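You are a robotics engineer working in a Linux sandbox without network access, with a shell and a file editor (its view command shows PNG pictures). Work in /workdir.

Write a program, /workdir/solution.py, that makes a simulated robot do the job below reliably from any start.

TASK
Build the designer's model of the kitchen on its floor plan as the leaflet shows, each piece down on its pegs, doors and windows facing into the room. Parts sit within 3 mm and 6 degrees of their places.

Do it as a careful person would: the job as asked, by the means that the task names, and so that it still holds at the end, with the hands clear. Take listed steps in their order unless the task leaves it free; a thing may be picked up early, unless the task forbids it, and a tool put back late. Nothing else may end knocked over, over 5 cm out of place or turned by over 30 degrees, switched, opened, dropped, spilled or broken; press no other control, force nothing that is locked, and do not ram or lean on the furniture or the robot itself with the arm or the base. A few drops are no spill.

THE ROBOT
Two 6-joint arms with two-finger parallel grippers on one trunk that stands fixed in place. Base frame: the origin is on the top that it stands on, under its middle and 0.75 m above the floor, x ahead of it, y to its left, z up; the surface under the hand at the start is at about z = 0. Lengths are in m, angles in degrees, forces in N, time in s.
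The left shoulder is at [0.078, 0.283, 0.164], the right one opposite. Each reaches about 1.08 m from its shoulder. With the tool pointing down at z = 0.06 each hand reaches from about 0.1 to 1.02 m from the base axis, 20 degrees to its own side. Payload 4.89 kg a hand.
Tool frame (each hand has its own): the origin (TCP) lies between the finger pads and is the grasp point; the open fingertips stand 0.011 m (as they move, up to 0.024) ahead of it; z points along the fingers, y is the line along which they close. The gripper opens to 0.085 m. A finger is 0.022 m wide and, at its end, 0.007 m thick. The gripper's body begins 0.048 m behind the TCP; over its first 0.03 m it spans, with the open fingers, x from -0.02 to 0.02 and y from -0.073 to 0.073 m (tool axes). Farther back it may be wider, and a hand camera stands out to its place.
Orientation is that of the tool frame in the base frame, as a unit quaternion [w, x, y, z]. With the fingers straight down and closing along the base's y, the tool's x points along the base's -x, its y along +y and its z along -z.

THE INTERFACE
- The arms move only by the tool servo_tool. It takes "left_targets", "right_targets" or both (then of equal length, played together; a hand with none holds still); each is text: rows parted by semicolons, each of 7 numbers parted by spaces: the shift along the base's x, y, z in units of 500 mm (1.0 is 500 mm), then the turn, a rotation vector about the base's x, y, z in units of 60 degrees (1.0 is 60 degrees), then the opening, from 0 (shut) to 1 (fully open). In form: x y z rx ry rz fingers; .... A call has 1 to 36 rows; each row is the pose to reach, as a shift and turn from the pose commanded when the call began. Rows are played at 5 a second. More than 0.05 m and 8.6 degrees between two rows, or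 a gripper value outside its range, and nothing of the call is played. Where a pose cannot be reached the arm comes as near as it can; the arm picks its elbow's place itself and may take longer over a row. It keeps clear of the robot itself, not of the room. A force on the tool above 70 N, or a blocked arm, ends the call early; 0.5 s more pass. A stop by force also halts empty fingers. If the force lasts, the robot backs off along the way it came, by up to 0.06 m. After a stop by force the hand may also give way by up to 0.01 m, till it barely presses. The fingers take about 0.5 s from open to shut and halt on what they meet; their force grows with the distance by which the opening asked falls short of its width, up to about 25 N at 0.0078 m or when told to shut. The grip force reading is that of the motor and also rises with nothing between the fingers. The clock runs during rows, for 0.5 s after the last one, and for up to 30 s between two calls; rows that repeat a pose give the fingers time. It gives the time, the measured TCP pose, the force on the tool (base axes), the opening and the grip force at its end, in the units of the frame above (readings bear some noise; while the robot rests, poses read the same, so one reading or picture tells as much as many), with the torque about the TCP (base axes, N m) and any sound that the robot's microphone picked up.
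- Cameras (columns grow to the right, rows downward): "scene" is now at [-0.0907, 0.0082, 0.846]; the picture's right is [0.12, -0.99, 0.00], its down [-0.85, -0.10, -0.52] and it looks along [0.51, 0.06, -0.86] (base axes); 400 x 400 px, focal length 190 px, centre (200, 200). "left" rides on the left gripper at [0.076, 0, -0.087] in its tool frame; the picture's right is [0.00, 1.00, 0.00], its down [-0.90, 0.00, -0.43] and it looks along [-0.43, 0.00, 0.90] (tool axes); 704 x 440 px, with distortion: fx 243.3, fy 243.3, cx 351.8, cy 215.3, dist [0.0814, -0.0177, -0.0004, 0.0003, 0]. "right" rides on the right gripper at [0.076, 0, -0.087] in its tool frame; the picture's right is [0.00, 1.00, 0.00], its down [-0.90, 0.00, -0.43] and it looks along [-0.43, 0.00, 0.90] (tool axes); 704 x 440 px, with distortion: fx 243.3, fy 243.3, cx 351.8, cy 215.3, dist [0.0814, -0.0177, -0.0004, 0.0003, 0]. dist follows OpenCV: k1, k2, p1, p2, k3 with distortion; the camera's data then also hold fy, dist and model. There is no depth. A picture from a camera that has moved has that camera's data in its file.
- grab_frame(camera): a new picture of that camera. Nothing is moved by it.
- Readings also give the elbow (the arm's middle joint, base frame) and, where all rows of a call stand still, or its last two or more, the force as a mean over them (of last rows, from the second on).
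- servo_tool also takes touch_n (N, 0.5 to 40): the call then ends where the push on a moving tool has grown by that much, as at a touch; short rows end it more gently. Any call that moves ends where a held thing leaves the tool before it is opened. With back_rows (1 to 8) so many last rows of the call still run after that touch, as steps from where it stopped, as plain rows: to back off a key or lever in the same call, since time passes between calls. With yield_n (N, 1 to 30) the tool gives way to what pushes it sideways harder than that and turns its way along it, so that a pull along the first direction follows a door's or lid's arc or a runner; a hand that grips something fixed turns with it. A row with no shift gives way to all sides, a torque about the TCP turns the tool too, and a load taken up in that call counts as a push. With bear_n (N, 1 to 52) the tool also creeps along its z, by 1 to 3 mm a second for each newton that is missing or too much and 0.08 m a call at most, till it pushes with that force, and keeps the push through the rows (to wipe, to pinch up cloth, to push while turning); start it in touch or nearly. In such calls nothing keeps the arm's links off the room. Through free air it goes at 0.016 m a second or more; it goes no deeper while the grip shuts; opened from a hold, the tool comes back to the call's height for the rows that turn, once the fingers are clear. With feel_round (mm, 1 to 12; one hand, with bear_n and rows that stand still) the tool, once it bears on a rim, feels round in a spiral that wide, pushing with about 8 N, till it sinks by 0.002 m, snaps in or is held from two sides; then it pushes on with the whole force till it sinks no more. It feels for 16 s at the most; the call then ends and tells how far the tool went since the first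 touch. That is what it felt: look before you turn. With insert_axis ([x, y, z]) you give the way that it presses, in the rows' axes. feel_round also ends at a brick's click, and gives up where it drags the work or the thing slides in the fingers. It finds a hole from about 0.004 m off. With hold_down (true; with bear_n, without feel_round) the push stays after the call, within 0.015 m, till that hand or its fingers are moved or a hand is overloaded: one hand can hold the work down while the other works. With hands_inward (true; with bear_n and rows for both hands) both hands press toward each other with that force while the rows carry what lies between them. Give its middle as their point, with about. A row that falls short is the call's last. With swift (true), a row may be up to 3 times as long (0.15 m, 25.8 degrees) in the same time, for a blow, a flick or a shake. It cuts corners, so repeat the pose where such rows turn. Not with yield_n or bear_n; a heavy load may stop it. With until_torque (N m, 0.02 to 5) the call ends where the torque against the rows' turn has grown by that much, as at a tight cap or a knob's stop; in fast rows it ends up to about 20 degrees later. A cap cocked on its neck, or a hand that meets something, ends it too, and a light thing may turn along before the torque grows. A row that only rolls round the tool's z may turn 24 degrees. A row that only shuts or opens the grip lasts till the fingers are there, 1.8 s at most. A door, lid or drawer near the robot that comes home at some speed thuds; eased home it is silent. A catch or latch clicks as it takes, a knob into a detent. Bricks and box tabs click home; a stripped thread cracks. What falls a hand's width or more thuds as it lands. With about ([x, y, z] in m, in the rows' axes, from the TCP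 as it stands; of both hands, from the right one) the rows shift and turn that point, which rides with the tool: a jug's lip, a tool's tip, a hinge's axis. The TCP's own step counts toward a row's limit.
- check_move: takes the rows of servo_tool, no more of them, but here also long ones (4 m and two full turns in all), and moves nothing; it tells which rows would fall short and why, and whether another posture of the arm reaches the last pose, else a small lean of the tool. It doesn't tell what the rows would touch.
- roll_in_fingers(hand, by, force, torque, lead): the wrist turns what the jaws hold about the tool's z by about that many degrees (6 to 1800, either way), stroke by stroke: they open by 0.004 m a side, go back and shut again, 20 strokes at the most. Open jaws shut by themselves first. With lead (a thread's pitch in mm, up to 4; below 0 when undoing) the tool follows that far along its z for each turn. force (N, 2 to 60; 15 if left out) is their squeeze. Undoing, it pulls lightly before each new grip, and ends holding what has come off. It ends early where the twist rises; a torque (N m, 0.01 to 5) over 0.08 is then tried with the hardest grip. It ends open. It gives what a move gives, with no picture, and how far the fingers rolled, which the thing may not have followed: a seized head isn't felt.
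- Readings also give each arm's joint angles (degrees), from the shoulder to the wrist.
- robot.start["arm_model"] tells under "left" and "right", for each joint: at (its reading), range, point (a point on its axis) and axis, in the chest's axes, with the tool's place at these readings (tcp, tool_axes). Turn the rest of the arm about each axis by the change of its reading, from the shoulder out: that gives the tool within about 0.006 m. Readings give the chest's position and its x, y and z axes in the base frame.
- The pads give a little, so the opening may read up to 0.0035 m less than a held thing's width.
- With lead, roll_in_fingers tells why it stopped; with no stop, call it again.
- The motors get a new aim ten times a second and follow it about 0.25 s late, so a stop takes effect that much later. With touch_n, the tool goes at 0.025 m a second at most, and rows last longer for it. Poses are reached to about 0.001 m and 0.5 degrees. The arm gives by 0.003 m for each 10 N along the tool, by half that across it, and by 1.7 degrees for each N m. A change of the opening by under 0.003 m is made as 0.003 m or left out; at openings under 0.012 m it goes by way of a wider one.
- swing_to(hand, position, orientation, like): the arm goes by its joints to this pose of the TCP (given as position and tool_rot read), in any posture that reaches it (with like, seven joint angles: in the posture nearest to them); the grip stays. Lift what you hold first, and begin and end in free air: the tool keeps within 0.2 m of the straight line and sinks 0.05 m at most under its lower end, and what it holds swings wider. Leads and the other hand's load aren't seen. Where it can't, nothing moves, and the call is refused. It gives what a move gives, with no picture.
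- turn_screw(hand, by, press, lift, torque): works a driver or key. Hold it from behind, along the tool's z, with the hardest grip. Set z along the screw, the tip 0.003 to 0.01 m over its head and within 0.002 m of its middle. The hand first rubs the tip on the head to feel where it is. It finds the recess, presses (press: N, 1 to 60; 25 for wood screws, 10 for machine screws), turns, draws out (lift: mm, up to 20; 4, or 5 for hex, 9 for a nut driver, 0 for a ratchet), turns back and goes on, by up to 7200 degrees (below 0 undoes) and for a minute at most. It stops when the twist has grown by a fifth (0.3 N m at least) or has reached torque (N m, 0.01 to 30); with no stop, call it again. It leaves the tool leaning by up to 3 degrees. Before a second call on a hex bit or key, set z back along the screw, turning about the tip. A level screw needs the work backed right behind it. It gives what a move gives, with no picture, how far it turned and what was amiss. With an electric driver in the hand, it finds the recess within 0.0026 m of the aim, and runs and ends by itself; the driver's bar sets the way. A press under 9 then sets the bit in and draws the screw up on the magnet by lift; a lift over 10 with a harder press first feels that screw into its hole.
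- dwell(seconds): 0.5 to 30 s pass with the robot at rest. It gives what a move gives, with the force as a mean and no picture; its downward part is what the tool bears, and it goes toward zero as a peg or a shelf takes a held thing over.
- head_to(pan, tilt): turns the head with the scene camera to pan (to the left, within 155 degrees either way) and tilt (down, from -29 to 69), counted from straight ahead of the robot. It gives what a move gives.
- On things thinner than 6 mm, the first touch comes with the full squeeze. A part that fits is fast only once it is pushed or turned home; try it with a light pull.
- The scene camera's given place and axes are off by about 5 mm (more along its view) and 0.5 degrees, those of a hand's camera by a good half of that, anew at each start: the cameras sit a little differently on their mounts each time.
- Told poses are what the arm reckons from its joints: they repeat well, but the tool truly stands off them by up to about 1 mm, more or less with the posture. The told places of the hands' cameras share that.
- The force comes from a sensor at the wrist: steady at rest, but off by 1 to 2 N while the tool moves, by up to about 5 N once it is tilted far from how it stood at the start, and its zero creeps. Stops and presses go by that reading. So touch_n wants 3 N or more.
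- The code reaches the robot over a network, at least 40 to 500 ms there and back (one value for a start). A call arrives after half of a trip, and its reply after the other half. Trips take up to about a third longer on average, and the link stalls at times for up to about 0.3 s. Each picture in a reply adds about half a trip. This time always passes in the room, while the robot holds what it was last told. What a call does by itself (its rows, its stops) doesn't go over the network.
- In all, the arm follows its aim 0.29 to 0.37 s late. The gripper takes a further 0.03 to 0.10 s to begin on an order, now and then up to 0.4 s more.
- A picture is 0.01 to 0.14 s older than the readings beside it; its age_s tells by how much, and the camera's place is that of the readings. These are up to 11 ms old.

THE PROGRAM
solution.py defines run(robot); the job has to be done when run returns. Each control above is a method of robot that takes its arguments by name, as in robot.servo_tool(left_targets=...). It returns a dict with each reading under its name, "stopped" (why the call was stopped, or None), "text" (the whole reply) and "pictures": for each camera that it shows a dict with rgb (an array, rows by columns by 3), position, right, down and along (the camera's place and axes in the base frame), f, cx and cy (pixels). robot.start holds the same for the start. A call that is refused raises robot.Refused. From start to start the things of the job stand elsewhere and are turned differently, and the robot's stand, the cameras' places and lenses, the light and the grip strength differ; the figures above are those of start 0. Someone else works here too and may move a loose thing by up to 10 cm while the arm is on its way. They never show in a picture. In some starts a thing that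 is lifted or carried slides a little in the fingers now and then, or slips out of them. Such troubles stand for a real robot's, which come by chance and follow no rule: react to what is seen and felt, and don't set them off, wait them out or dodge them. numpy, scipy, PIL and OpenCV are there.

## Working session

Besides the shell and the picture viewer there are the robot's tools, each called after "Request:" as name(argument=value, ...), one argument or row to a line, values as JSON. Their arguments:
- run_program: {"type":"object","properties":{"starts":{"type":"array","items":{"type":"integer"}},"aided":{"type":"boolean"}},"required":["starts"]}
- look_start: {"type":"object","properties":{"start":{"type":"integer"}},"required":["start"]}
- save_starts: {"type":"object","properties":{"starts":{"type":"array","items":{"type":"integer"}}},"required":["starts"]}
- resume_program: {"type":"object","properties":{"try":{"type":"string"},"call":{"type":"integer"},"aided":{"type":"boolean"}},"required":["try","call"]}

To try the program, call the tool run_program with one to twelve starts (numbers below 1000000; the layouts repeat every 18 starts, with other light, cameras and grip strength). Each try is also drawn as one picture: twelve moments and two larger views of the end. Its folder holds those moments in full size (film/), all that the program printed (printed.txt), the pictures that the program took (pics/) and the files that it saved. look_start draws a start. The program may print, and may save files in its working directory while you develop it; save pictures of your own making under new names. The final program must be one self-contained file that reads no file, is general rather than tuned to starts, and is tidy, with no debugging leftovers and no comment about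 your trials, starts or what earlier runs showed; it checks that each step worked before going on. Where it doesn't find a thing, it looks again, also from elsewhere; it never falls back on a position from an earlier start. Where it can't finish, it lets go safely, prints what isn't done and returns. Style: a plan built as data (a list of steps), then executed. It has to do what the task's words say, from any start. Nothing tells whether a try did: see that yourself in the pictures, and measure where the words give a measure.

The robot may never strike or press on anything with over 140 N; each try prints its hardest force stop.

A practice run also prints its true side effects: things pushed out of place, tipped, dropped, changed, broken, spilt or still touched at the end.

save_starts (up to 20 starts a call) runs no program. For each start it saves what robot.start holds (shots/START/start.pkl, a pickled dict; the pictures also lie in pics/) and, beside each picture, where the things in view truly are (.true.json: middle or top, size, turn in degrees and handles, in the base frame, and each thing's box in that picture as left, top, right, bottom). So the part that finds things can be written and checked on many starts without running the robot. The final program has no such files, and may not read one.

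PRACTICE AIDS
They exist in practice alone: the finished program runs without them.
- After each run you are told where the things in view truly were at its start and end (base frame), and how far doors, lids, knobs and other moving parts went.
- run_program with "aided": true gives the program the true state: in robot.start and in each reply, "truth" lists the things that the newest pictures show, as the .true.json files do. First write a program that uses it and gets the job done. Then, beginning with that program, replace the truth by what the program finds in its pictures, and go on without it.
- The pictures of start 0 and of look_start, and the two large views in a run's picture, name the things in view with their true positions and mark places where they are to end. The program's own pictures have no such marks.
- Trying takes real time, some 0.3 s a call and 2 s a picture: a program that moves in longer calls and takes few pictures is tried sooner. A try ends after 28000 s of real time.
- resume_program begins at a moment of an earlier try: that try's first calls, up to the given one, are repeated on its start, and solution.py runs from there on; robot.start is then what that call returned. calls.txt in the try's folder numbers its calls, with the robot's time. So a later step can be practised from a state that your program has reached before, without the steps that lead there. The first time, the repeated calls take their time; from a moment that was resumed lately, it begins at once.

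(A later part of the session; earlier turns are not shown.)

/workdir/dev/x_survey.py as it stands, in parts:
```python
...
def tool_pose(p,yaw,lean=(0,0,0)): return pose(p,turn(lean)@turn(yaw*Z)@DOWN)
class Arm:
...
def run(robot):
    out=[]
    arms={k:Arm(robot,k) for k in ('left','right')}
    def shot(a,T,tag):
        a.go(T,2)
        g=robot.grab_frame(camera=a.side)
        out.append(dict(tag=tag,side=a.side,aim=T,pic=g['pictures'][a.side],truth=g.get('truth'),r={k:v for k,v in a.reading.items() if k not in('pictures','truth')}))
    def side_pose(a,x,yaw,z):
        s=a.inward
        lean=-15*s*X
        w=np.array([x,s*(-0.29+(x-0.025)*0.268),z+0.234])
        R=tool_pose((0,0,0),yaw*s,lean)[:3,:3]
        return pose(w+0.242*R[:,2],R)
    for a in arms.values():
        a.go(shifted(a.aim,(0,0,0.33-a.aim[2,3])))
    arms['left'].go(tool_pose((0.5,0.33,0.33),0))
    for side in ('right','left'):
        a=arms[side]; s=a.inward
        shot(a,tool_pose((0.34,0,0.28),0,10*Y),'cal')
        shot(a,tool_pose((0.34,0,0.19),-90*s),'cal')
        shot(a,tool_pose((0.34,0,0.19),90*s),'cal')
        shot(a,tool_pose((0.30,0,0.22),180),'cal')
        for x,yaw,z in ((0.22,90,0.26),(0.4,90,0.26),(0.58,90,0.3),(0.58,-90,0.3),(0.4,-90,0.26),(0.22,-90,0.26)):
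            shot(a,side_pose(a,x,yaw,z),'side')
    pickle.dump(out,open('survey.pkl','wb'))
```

View /workdir/pics/a.png

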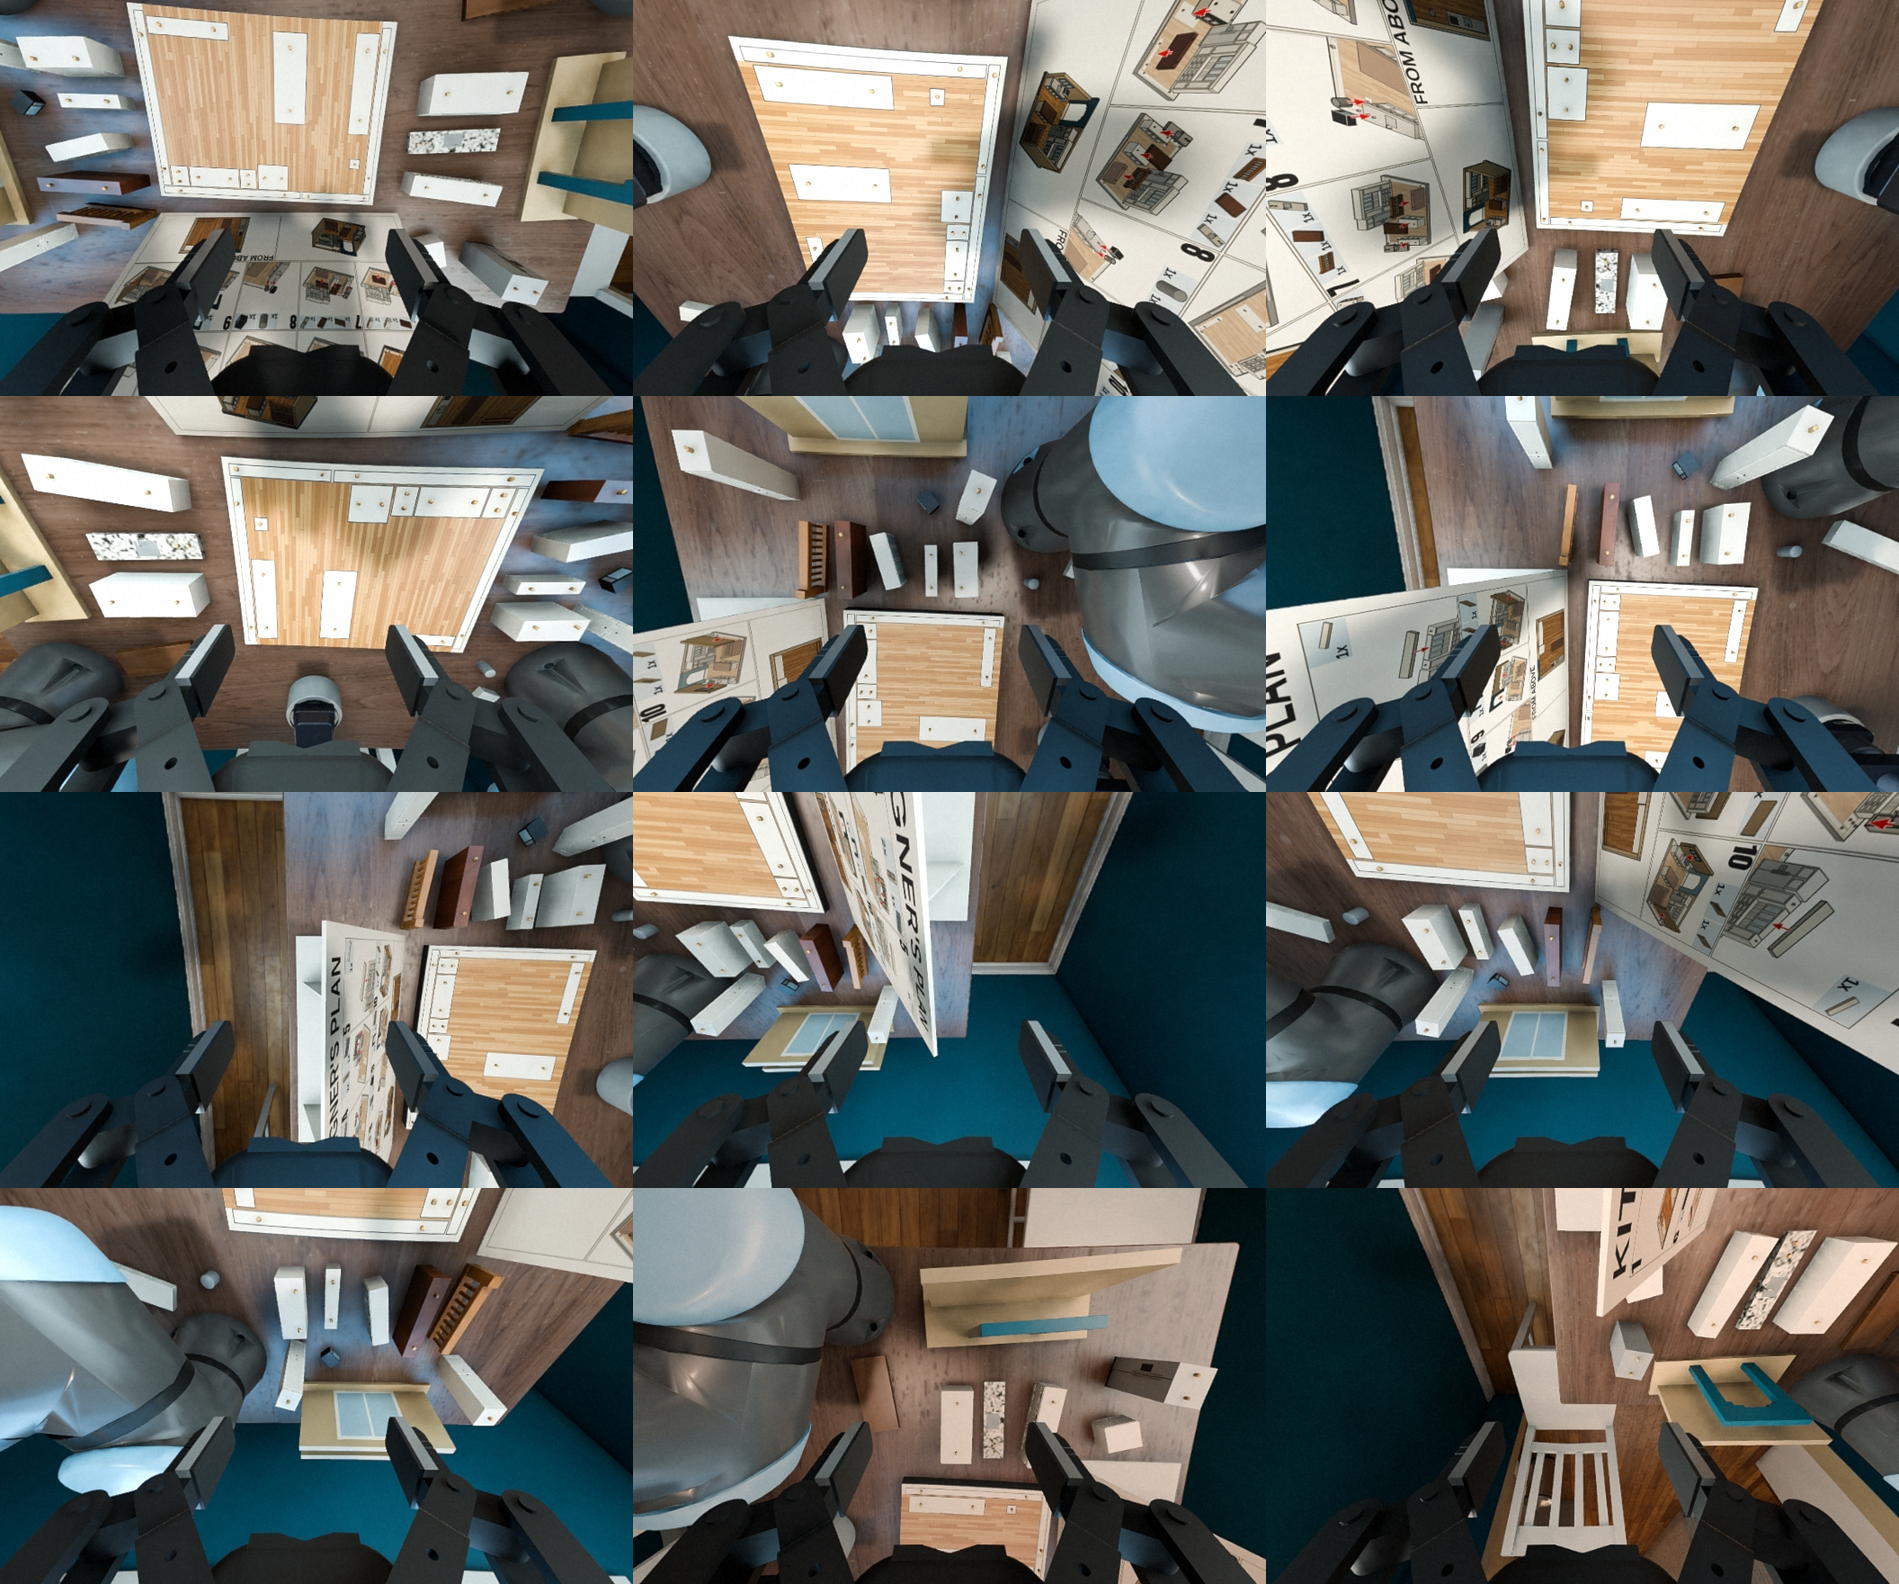

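```bash
cd /workdir && python3 - <<'EOF'
s=open('dev/x_survey.py').read()
s=s.replace("def side_pose(a,x,yaw,z):","def side_pose(a,x,yaw,tilt,z):").replace("lean=-15*s*X","lean=-tilt*s*X").replace("z+0.234])","z+0.242*np.cos(np.radians(tilt))])")
s=s.replace("""        shot(a,tool_pose((0.34,0,0.19),-90*s),'cal')
        shot(a,tool_pose((0.34,0,0.19),90*s),'cal')
        shot(a,tool_pose((0.30,0,0.22),180),'cal')
        for x,yaw,z in ((0.22,90,0.26),(0.4,90,0.26),(0.58,90,0.3),(0.58,-90,0.3),(0.4,-90,0.26),(0.22,-90,0.26)):
            shot(a,side_pose(a,x,yaw,z),'side')
""","""        shot(a,tool_pose((0.33,-0.02*s,0.19),-90*s),'cal')
        shot(a,tool_pose((0.33,0.02*s,0.19),90*s),'cal')
        shot(a,tool_pose((0.27,-0.03*s,0.24),180),'cal')
        for x,yaw,tilt,z in ((0.25,90,25,0.27),(0.42,90,25,0.28),(0.58,90,25,0.31),(0.54,0,25,0.32),(0.45,-90,0,0.27),(0.25,-90,0,0.26)):
            shot(a,side_pose(a,x,yaw,tilt,z),'side')
""")
open('dev/x_survey.py','w').write(s)
EOF
cat dev/m_base.py dev/x_survey.py > solution.py
```

```text
(no output)
```

Request:
run_program(
  starts=[0,1,2,3,4,5,6,7,8],
  aided=true,
)

```text
start 0: the program ran to its end; ended at 88 s after 45 calls; force stops 0; side effects: none; picture: runs/007_start0/film.png
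truly, at the start (base frame, m): model floor middle [0.346, 0.046, 0.013], turned -89.0 degrees; model drawer chest middle [0.277, -0.251, 0.028], turned -90.0 degrees; model beadboard niche middle [0.324, -0.195, 0.017], turned -90.0 degrees; model china cupboard middle [0.409, -0.217, 0.024], turned -100.0 degrees; model pantry middle [0.671, -0.247, 0.066], turned -13.0 degrees; model pantry middle [0.408, -0.303, 0.066], turned -100.0 degrees; model crown molding middle [0.156, -0.282, 0.006], turned 1.0 degrees; model fridge middle [0.669, 0.388, 0.052], turned -156.0 degrees; model fridge cupboard middle [0.584, 0.354, 0.016], turned 147.0 degrees; model island base middle [0.325, 0.313, 0.025], turned -180.0 degrees; model island top middle [0.194, 0.339, 0.005], turned 15.0 degrees; model sink unit middle [0.498, 0.364, 0.024], turned -168.0 degrees; model sink counter middle [0.414, 0.312, 0.012], turned 162.0 degrees; model microwave middle [0.21, -0.347, 0.009], turned 34.0 degrees; model pedal bin middle [0.624, -0.215, 0.012], turned 128.0 degrees; model hutch wall middle [0.29, 0.526, 0.078], turned 4.0 degrees
truly, at the end (base frame, m): model floor middle [0.346, 0.046, 0.013], turned -89.0 degrees; model drawer chest middle [0.277, -0.251, 0.028], turned -90.0 degrees; model beadboard niche middle [0.324, -0.195, 0.017], turned -90.0 degrees; model china cupboard middle [0.409, -0.217, 0.024], turned -100.0 degrees; model pantry middle [0.671, -0.247, 0.066], turned -13.0 degrees; model pantry middle [0.408, -0.303, 0.066], turned -100.0 degrees; model crown molding middle [0.156, -0.282, 0.006], turned 1.0 degrees; model fridge middle [0.669, 0.388, 0.052], turned -156.0 degrees; model fridge cupboard middle [0.584, 0.354, 0.016], turned 147.0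 degrees; model island base middle [0.325, 0.313, 0.025], turned -180.0 degrees; model island top middle [0.194, 0.339, 0.005], turned 15.0 degrees; model sink unit middle [0.498, 0.364, 0.024], turned -168.0 degrees; model sink counter middle [0.414, 0.312, 0.012], turned 162.0 degrees; model microwave middle [0.21, -0.347, 0.009], turned 34.0 degrees; model pedal bin middle [0.624, -0.215, 0.012], turned 128.0 degrees; model hutch wall middle [0.29, 0.526, 0.078], turned 4.0 degrees

start 1: the program ran to its end; ended at 92 s after 45 calls; force stops 0; side effects: none; picture: runs/007_start1/film.png
truly, at the start (base frame, m): model floor middle [0.364, 0.051, 0.013], turned -91.0 degrees; model drawer chest middle [0.278, -0.197, 0.028], turned 118.0 degrees; model beadboard niche middle [0.349, -0.204, 0.017], turned -83.0 degrees; model china cupboard middle [0.42, -0.194, 0.024], turned -91.0 degrees; model pantry middle [0.14, -0.214, 0.066], turned -40.0 degrees; model pantry middle [0.369, -0.286, 0.066], turned -92.0 degrees; model crown molding middle [0.152, -0.341, 0.006], turned -86.0 degrees; model fridge middle [0.566, 0.331, 0.052], turned 43.0 degrees; model fridge cupboard middle [0.66, 0.401, 0.016], turned 77.0 degrees; model island base middle [0.327, 0.329, 0.025], turned 177.0 degrees; model island top middle [0.244, 0.343, 0.005], turned -8.0 degrees; model sink unit middle [0.473, 0.325, 0.024], turned -172.0 degrees; model sink counter middle [0.525, 0.483, 0.012], turned -5.0 degrees; model microwave middle [0.607, -0.237, 0.009], turned -129.0 degrees; model pedal bin middle [0.6, -0.366, 0.012], turned -66.0 degrees; model hutch wall middle [0.334, 0.503, 0.078], turned -4.0 degrees
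truly, at the end (base frame, m): model floor middle [0.364, 0.051, 0.013], turned -91.0 degrees; model drawer chest middle [0.278, -0.197, 0.028], turned 118.0 degrees; model beadboard niche middle [0.349, -0.204, 0.017], turned -83.0 degrees; model china cupboard middle [0.42, -0.194, 0.024], turned -91.0 degrees; model pantry middle [0.14, -0.214, 0.066], turned -40.0 degrees; model pantry middle [0.369, -0.286, 0.066], turned -92.0 degrees; model crown molding middle [0.152, -0.341, 0.006], turned -86.0 degrees; model fridge middle [0.566, 0.331, 0.052], turned 43.0 degrees; model fridge cupboard middle [0.66, 0.401, 0.016], turned 77.0 degrees; model island base middle [0.327, 0.329, 0.025], turned 177.0 degrees; model island top middle [0.244, 0.343, 0.005], turned -8.0 degrees; model sink unit middle [0.473, 0.325, 0.024], turned -172.0 degrees; model sink counter middle [0.525, 0.483, 0.012], turned -5.0 degrees; model microwave middle [0.607, -0.237, 0.009], turned -129.0 degrees; model pedal bin middle [0.6, -0.366, 0.012], turned -66.0 degrees; model hutch wall middle [0.334, 0.503, 0.078], turned -4.0 degrees

start 2: the program ran to its end; ended at 84 s after 45 calls; force stops 0; side effects: none; picture: runs/007_start2/film.png
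truly, at the start (base frame, m): model floor middle [0.35, 0.058, 0.013], turned -94.0 degrees; model drawer chest middle [0.625, -0.249, 0.028], turned -155.0 degrees; model beadboard niche middle [0.263, -0.283, 0.017], turned -50.0 degrees; model china cupboard middle [0.389, -0.202, 0.024], turned 70.0 degrees; model pantry middle [0.253, 0.151, 0.034], turned -173.0 degrees; model pantry middle [0.555, -0.447, 0.066], turned 98.0 degrees; model crown molding middle [0.272, -0.189, 0.006], turned -2.0 degrees; model fridge middle [0.601, 0.327, 0.052], turned -62.0 degrees; model fridge cupboard middle [0.513, 0.328, 0.016], turned 71.0 degrees; model island base middle [0.367, 0.336, 0.025], turned 93.0 degrees; model sink unit middle [0.629, 0.447, 0.024], turned -180.0 degrees; model sink counter middle [0.448, 0.41, 0.012], turned 83.0 degrees; model microwave middle [0.403, -0.304, 0.009], turned -51.0 degrees; model hutch wall middle [0.319, 0.53, 0.078], turned -2.0 degrees; model arch middle [0.318, 0.48, 0.078], turned -2.0 degrees; model patio door wall middle [0.37, -0.377, 0.071], turned -89.0 degrees
truly, at the end (base frame, m): model floor middle [0.35, 0.058, 0.013], turned -94.0 degrees; model drawer chest middle [0.625, -0.249, 0.028], turned -155.0 degrees; model beadboard niche middle [0.263, -0.283, 0.017], turned -50.0 degrees; model china cupboard middle [0.389, -0.202, 0.024], turned 70.0 degrees; model pantry middle [0.253, 0.151, 0.034], turned -173.0 degrees; model pantry middle [0.555, -0.447, 0.066], turned 98.0 degrees; model crown molding middle [0.272, -0.189, 0.006], turned -2.0 degrees; model fridge middle [0.601, 0.327, 0.052], turned -62.0 degrees; model fridge cupboard middle [0.513, 0.328, 0.016], turned 71.0 degrees; model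 island base middle [0.367, 0.336, 0.025], turned 93.0 degrees; model island top middle [0.196, 0.349, 0.005], turned -4.0 degrees; model sink unit middle [0.629, 0.447, 0.024], turned -180.0 degrees; model sink counter middle [0.448, 0.41, 0.012], turned 83.0 degrees; model microwave middle [0.403, -0.304, 0.009], turned -51.0 degrees; model pedal bin middle [0.158, -0.158, 0.012], turned 58.0 degrees; model hutch wall middle [0.319, 0.53, 0.078], turned -2.0 degrees

start 3: the program ran to its end; ended at 89 s after 45 calls; force stops 0; side effects: none; picture: runs/007_start3/film.png
truly, at the start (base frame, m): model floor middle [0.351, 0.041, 0.013], turned -88.0 degrees; model drawer chest middle [0.302, -0.201, 0.028], turned -80.0 degrees; model beadboard niche middle [0.363, -0.257, 0.017], turned -97.0 degrees; model china cupboard middle [0.554, -0.352, 0.024], turned 102.0 degrees; model pantry middle [0.311, -0.329, 0.066], turned -168.0 degrees; model pantry middle [0.421, -0.265, 0.066], turned 148.0 degrees; model crown molding middle [0.1, -0.227, 0.006], turned -10.0 degrees; model fridge middle [0.537, 0.488, 0.052], turned 57.0 degrees; model fridge cupboard middle [0.579, 0.327, 0.016], turned -26.0 degrees; model island base middle [0.331, 0.323, 0.025], turned -175.0 degrees; model sink unit middle [0.493, 0.337, 0.024], turned -173.0 degrees; model sink counter middle [0.407, 0.32, 0.012], turned -171.0 degrees; model microwave middle [0.43, -0.329, 0.009], turned 111.0 degrees; model hutch wall middle [0.353, 0.51, 0.078], turned 0.0 degrees; model arch middle [0.353, 0.46, 0.078], turned 0.0 degrees; model patio door wall middle [0.33, -0.405, 0.071], turned -97.0 degrees
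truly, at the end (base frame, m): model floor middle [0.351, 0.041, 0.013], turned -88.0 degrees; model drawer chest middle [0.302, -0.201, 0.028], turned -80.0 degrees; model beadboard niche middle [0.363, -0.257, 0.017], turned -97.0 degrees; model china cupboard middle [0.554, -0.352, 0.024], turned 102.0 degrees; model pantry middle [0.311, -0.329, 0.066], turned -168.0 degrees; model pantry middle [0.421, -0.265, 0.066], turned 148.0 degrees; model crown molding middle [0.1, -0.227, 0.006], turned -10.0 degrees; model fridge middle [0.537, 0.488, 0.052], turned 57.0 degrees; model fridge cupboard middle [0.579, 0.327, 0.016], turned -26.0 degrees; model island base middle [0.331, 0.323, 0.025], turned -175.0 degrees; model island top middle [0.189, 0.353, 0.005], turned -9.0 degrees; model sink unit middle [0.493, 0.337, 0.024], turned -173.0 degrees; model sink counter middle [0.407, 0.32, 0.012], turned -171.0 degrees; model microwave middle [0.43, -0.329, 0.009], turned 111.0 degrees; model pedal bin middle [0.248, -0.319, 0.012], turned -128.0 degrees; model hutch wall middle [0.353, 0.51, 0.078], turned 0.0 degrees

start 4: the program ran to its end; ended at 75 s after 45 calls; force stops 0; side effects: none; picture: runs/007_start4/film.png
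truly, at the start (base frame, m): model floor middle [0.362, 0.054, 0.013], turned -91.0 degrees; model drawer chest middle [0.138, -0.238, 0.028], turned -44.0 degrees; model beadboard niche middle [0.299, -0.186, 0.017], turned 90.0 degrees; model china cupboard middle [0.388, -0.244, 0.024], turned -60.0 degrees; model pantry middle [0.405, -0.318, 0.066], turned -75.0 degrees; model pantry middle [0.578, -0.265, 0.066], turned 138.0 degrees; model crown molding middle [0.253, -0.263, 0.006], turned -90.0 degrees; model fridge middle [0.632, 0.312, 0.052], turned 90.0 degrees; model fridge cupboard middle [0.626, 0.443, 0.016], turned 61.0 degrees; model island base middle [0.33, 0.361, 0.025], turned 178.0 degrees; model sink unit middle [0.507, 0.328, 0.024], turned -122.0 degrees; model sink counter middle [0.403, 0.366, 0.012], turned 175.0 degrees; model microwave middle [0.569, -0.381, 0.009], turned -99.0 degrees; model hutch wall middle [0.442, 0.543, 0.078], turned 2.0 degrees; model arch middle [0.444, 0.493, 0.078], turned 2.0 degrees; model patio door wall middle [0.339, -0.388, 0.071], turned -86.0 degrees
truly, at the end (base frame, m): model floor middle [0.362, 0.054, 0.013], turned -91.0 degrees; model drawer chest middle [0.138, -0.238, 0.028], turned -44.0 degrees; model beadboard niche middle [0.299, -0.186, 0.017], turned 90.0 degrees; model china cupboard middle [0.388, -0.244, 0.024], turned -60.0 degrees; model pantry middle [0.405, -0.318, 0.066], turned -75.0 degrees; model pantry middle [0.578, -0.265, 0.066], turned 138.0 degrees; model crown molding middle [0.253, -0.263, 0.006], turned -90.0 degrees; model fridge middle [0.632, 0.312, 0.052], turned 90.0 degrees; model fridge cupboard middle [0.626, 0.443, 0.016], turned 61.0 degrees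; model island base middle [0.33, 0.361, 0.025], turned 178.0 degrees; model island top middle [0.195, 0.356, 0.005], turned -34.0 degrees; model sink unit middle [0.507, 0.328, 0.024], turned -122.0 degrees; model sink counter middle [0.403, 0.366, 0.012], turned 175.0 degrees; model microwave middle [0.569, -0.381, 0.009], turned -99.0 degrees; model pedal bin middle [0.3, -0.291, 0.012], turned -16.0 degrees; model hutch wall middle [0.442, 0.543, 0.078], turned 2.0 degrees

start 5: the program ran to its end; ended at 78 s after 45 calls; force stops 0; side effects: none; picture: runs/007_start5/film.png
truly, at the start (base frame, m): model floor middle [0.36, -0.049, 0.013], turned -85.0 degrees; model drawer chest middle [0.17, -0.291, 0.028], turned -136.0 degrees; model beadboard niche middle [0.347, -0.347, 0.017], turned 104.0 degrees; model china cupboard middle [0.407, -0.332, 0.024], turned -87.0 degrees; model pantry middle [0.61, -0.353, 0.066], turned -110.0 degrees; model crown molding middle [0.232, -0.414, 0.006], turned 2.0 degrees; model fridge middle [0.555, 0.314, 0.052], turned -69.0 degrees; model fridge cupboard middle [0.54, 0.226, 0.016], turned 150.0 degrees; model island base middle [0.333, 0.241, 0.025], turned -180.0 degrees; model island top middle [0.253, 0.234, 0.005], turned 8.0 degrees; model sink unit middle [0.472, 0.235, 0.024], turned 178.0 degrees; model sink counter middle [0.412, 0.223, 0.012], turned 179.0 degrees; model pedal bin middle [0.657, -0.349, 0.012], turned 96.0 degrees; model hutch wall middle [0.334, 0.398, 0.078], turned 5.0 degrees; model arch middle [0.338, 0.349, 0.078], turned 5.0 degrees; model patio door wall middle [0.373, -0.478, 0.071], turned -90.0 degrees
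truly, at the end (base frame, m): model floor middle [0.36, -0.049, 0.013], turned -85.0 degrees; model drawer chest middle [0.17, -0.291, 0.028], turned -136.0 degrees; model beadboard niche middle [0.347, -0.347, 0.017], turned 104.0 degrees; model china cupboard middle [0.407, -0.332, 0.024], turned -87.0 degrees; model pantry middle [0.61, -0.353, 0.066], turned -110.0 degrees; model pantry middle [0.355, -0.577, 0.066], turned 90.0 degrees; model crown molding middle [0.232, -0.414, 0.006], turned 2.0 degrees; model fridge middle [0.555, 0.314, 0.052], turned -69.0 degrees; model fridge cupboard middle [0.54, 0.226, 0.016], turned 150.0 degrees; model island base middle [0.333, 0.241, 0.025], turned -180.0 degrees; model island top middle [0.253, 0.234, 0.005], turned 8.0 degrees; model sink unit middle [0.472, 0.235, 0.024], turned 178.0 degrees; model sink counter middle [0.412, 0.223, 0.012], turned 179.0 degrees; model microwave middle [0.278, -0.271, 0.009], turned -90.0 degrees; model pedal bin middle [0.657, -0.349, 0.012], turned 96.0 degrees; model hutch wall middle [0.334, 0.398, 0.078], turned 5.0 degrees

start 6: the program ran to its end; ended at 77 s after 45 calls; force stops 0; side effects: none; picture: runs/007_start6/film.png
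truly, at the start (base frame, m): model floor middle [0.365, 0.004, 0.013], turned -93.0 degrees; model drawer chest middle [0.291, -0.237, 0.028], turned -106.0 degrees; model beadboard niche middle [0.357, -0.264, 0.017], turned -100.0 degrees; model china cupboard middle [0.41, -0.267, 0.024], turned -76.0 degrees; model pantry middle [0.572, -0.27, 0.066], turned 86.0 degrees; model pantry middle [0.583, -0.384, 0.066], turned -154.0 degrees; model crown molding middle [0.11, -0.263, 0.006], turned -154.0 degrees; model fridge middle [0.551, 0.284, 0.052], turned -21.0 degrees; model fridge cupboard middle [0.654, 0.351, 0.016], turned -152.0 degrees; model island base middle [0.333, 0.301, 0.025], turned -176.0 degrees; model island top middle [0.222, 0.318, 0.005], turned 91.0 degrees; model sink unit middle [0.472, 0.279, 0.024], turned 176.0 degrees; model sink counter middle [0.414, 0.313, 0.012], turned 178.0 degrees; model microwave middle [0.425, -0.344, 0.009], turned 178.0 degrees; model pedal bin middle [0.384, -0.34, 0.012], turned -32.0 degrees; model hutch wall middle [0.378, 0.472, 0.078], turned -1.0 degrees
truly, at the end (base frame, m): model floor middle [0.365, 0.004, 0.013], turned -93.0 degrees; model drawer chest middle [0.291, -0.237, 0.028], turned -106.0 degrees; model beadboard niche middle [0.357, -0.264, 0.017], turned -100.0 degrees; model china cupboard middle [0.41, -0.267, 0.024], turned -76.0 degrees; model pantry middle [0.572, -0.27, 0.066], turned 86.0 degrees; model pantry middle [0.583, -0.384, 0.066], turned -154.0 degrees; model crown molding middle [0.11, -0.263, 0.006], turned -154.0 degrees; model fridge middle [0.551, 0.284, 0.052], turned -21.0 degrees; model fridge cupboard middle [0.654, 0.351, 0.016], turned -152.0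 degrees; model island base middle [0.333, 0.301, 0.025], turned -176.0 degrees; model island top middle [0.222, 0.318, 0.005], turned 91.0 degrees; model sink unit middle [0.472, 0.279, 0.024], turned 176.0 degrees; model sink counter middle [0.414, 0.313, 0.012], turned 178.0 degrees; model microwave middle [0.425, -0.344, 0.009], turned 178.0 degrees; model pedal bin middle [0.384, -0.34, 0.012], turned -32.0 degrees; model hutch wall middle [0.378, 0.472, 0.078], turned -1.0 degrees

start 7: the program ran to its end; ended at 84 s after 45 calls; force stops 0; side effects: none; picture: runs/007_start7/film.png
truly, at the start (base frame, m): model floor middle [0.368, 0.037, 0.013], turned -89.0 degrees; model drawer chest middle [0.301, -0.254, 0.028], turned -81.0 degrees; model beadboard niche middle [0.427, -0.17, 0.017], turned -2.0 degrees; model china cupboard middle [0.106, -0.171, 0.024], turned -83.0 degrees; model pantry middle [0.601, -0.321, 0.066], turned 12.0 degrees; model pantry middle [0.651, -0.215, 0.066], turned 167.0 degrees; model crown molding middle [0.188, -0.202, 0.006], turned -96.0 degrees; model fridge middle [0.62, 0.332, 0.052], turned 68.0 degrees; model fridge cupboard middle [0.543, 0.323, 0.016], turned -102.0 degrees; model island base middle [0.632, 0.448, 0.025], turned -58.0 degrees; model island top middle [0.257, 0.357, 0.005], turned -8.0 degrees; model sink unit middle [0.472, 0.31, 0.024], turned 177.0 degrees; model sink counter middle [0.332, 0.316, 0.012], turned 177.0 degrees; model microwave middle [0.4, -0.275, 0.009], turned 157.0 degrees; model pedal bin middle [0.469, -0.392, 0.012], turned 24.0 degrees; model hutch wall middle [0.345, 0.514, 0.078], turned 2.0 degrees
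truly, at the end (base frame, m): model floor middle [0.368, 0.037, 0.013], turned -89.0 degrees; model drawer chest middle [0.301, -0.254, 0.028], turned -81.0 degrees; model beadboard niche middle [0.427, -0.17, 0.017], turned -2.0 degrees; model china cupboard middle [0.106, -0.171, 0.024], turned -83.0 degrees; model pantry middle [0.601, -0.321, 0.066], turned 12.0 degrees; model pantry middle [0.651, -0.215, 0.066], turned 167.0 degrees; model crown molding middle [0.188, -0.202, 0.006], turned -96.0 degrees; model fridge middle [0.62, 0.332, 0.052], turned 68.0 degrees; model fridge cupboard middle [0.543, 0.323, 0.016], turned -102.0 degrees; model island base middle [0.632, 0.448, 0.025], turned -58.0 degrees; model island top middle [0.257, 0.357, 0.005], turned -8.0 degrees; model sink unit middle [0.472, 0.31, 0.024], turned 177.0 degrees; model sink counter middle [0.332, 0.316, 0.012], turned 177.0 degrees; model microwave middle [0.4, -0.275, 0.009], turned 157.0 degrees; model pedal bin middle [0.469, -0.392, 0.012], turned 24.0 degrees; model hutch wall middle [0.345, 0.514, 0.078], turned 2.0 degrees

start 8: the program ran to its end; ended at 80 s after 45 calls; force stops 0; side effects: none; picture: runs/007_start8/film.png
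truly, at the start (base frame, m): model floor middle [0.358, 0.049, 0.013], turned -90.0 degrees; model drawer chest middle [0.345, -0.193, 0.028], turned -69.0 degrees; model beadboard niche middle [0.361, -0.323, 0.017], turned 1.0 degrees; model china cupboard middle [0.41, -0.21, 0.024], turned -95.0 degrees; model pantry middle [0.634, -0.202, 0.066], turned -104.0 degrees; model pantry middle [0.499, -0.367, 0.066], turned -159.0 degrees; model crown molding middle [0.135, -0.2, 0.006], turned 120.0 degrees; model fridge middle [0.532, 0.329, 0.052], turned -8.0 degrees; model fridge cupboard middle [0.534, 0.459, 0.016], turned -168.0 degrees; model island base middle [0.32, 0.33, 0.025], turned -178.0 degrees; model island top middle [0.225, 0.367, 0.005], turned 21.0 degrees; model sink unit middle [0.461, 0.334, 0.024], turned -178.0 degrees; model sink counter middle [0.394, 0.324, 0.012], turned 174.0 degrees; model microwave middle [0.561, -0.401, 0.009], turned 24.0 degrees; model pedal bin middle [0.428, -0.329, 0.012], turned 112.0 degrees; model hutch wall middle [0.319, 0.539, 0.078], turned -5.0 degrees
truly, at the end (base frame, m): model floor middle [0.358, 0.049, 0.013], turned -90.0 degrees; model drawer chest middle [0.345, -0.193, 0.028], turned -69.0 degrees; model beadboard niche middle [0.361, -0.323, 0.017], turned 1.0 degrees; model china cupboard middle [0.41, -0.21, 0.024], turned -95.0 degrees; model pantry middle [0.634, -0.202, 0.066], turned -104.0 degrees; model pantry middle [0.499, -0.367, 0.066], turned -159.0 degrees; model crown molding middle [0.135, -0.2, 0.006], turned 120.0 degrees; model fridge middle [0.532, 0.329, 0.052], turned -8.0 degrees; model fridge cupboard middle [0.534, 0.459, 0.016], turned -168.0 degrees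; model island base middle [0.32, 0.33, 0.025], turned -178.0 degrees; model island top middle [0.225, 0.367, 0.005], turned 21.0 degrees; model sink unit middle [0.461, 0.334, 0.024], turned -178.0 degrees; model sink counter middle [0.394, 0.324, 0.012], turned 174.0 degrees; model microwave middle [0.561, -0.401, 0.009], turned 24.0 degrees; model pedal bin middle [0.428, -0.329, 0.012], turned 112.0 degrees; model hutch wall middle [0.319, 0.539, 0.078], turned -5.0 degrees
```

```bash
ls /workdir/runs
```

```text
002_start1
003_start0
004_start0
005_start0
006_start11
007_start0
007_start1
007_start2
007_start3
007_start4
007_start5
007_start6
007_start7
007_start8
```

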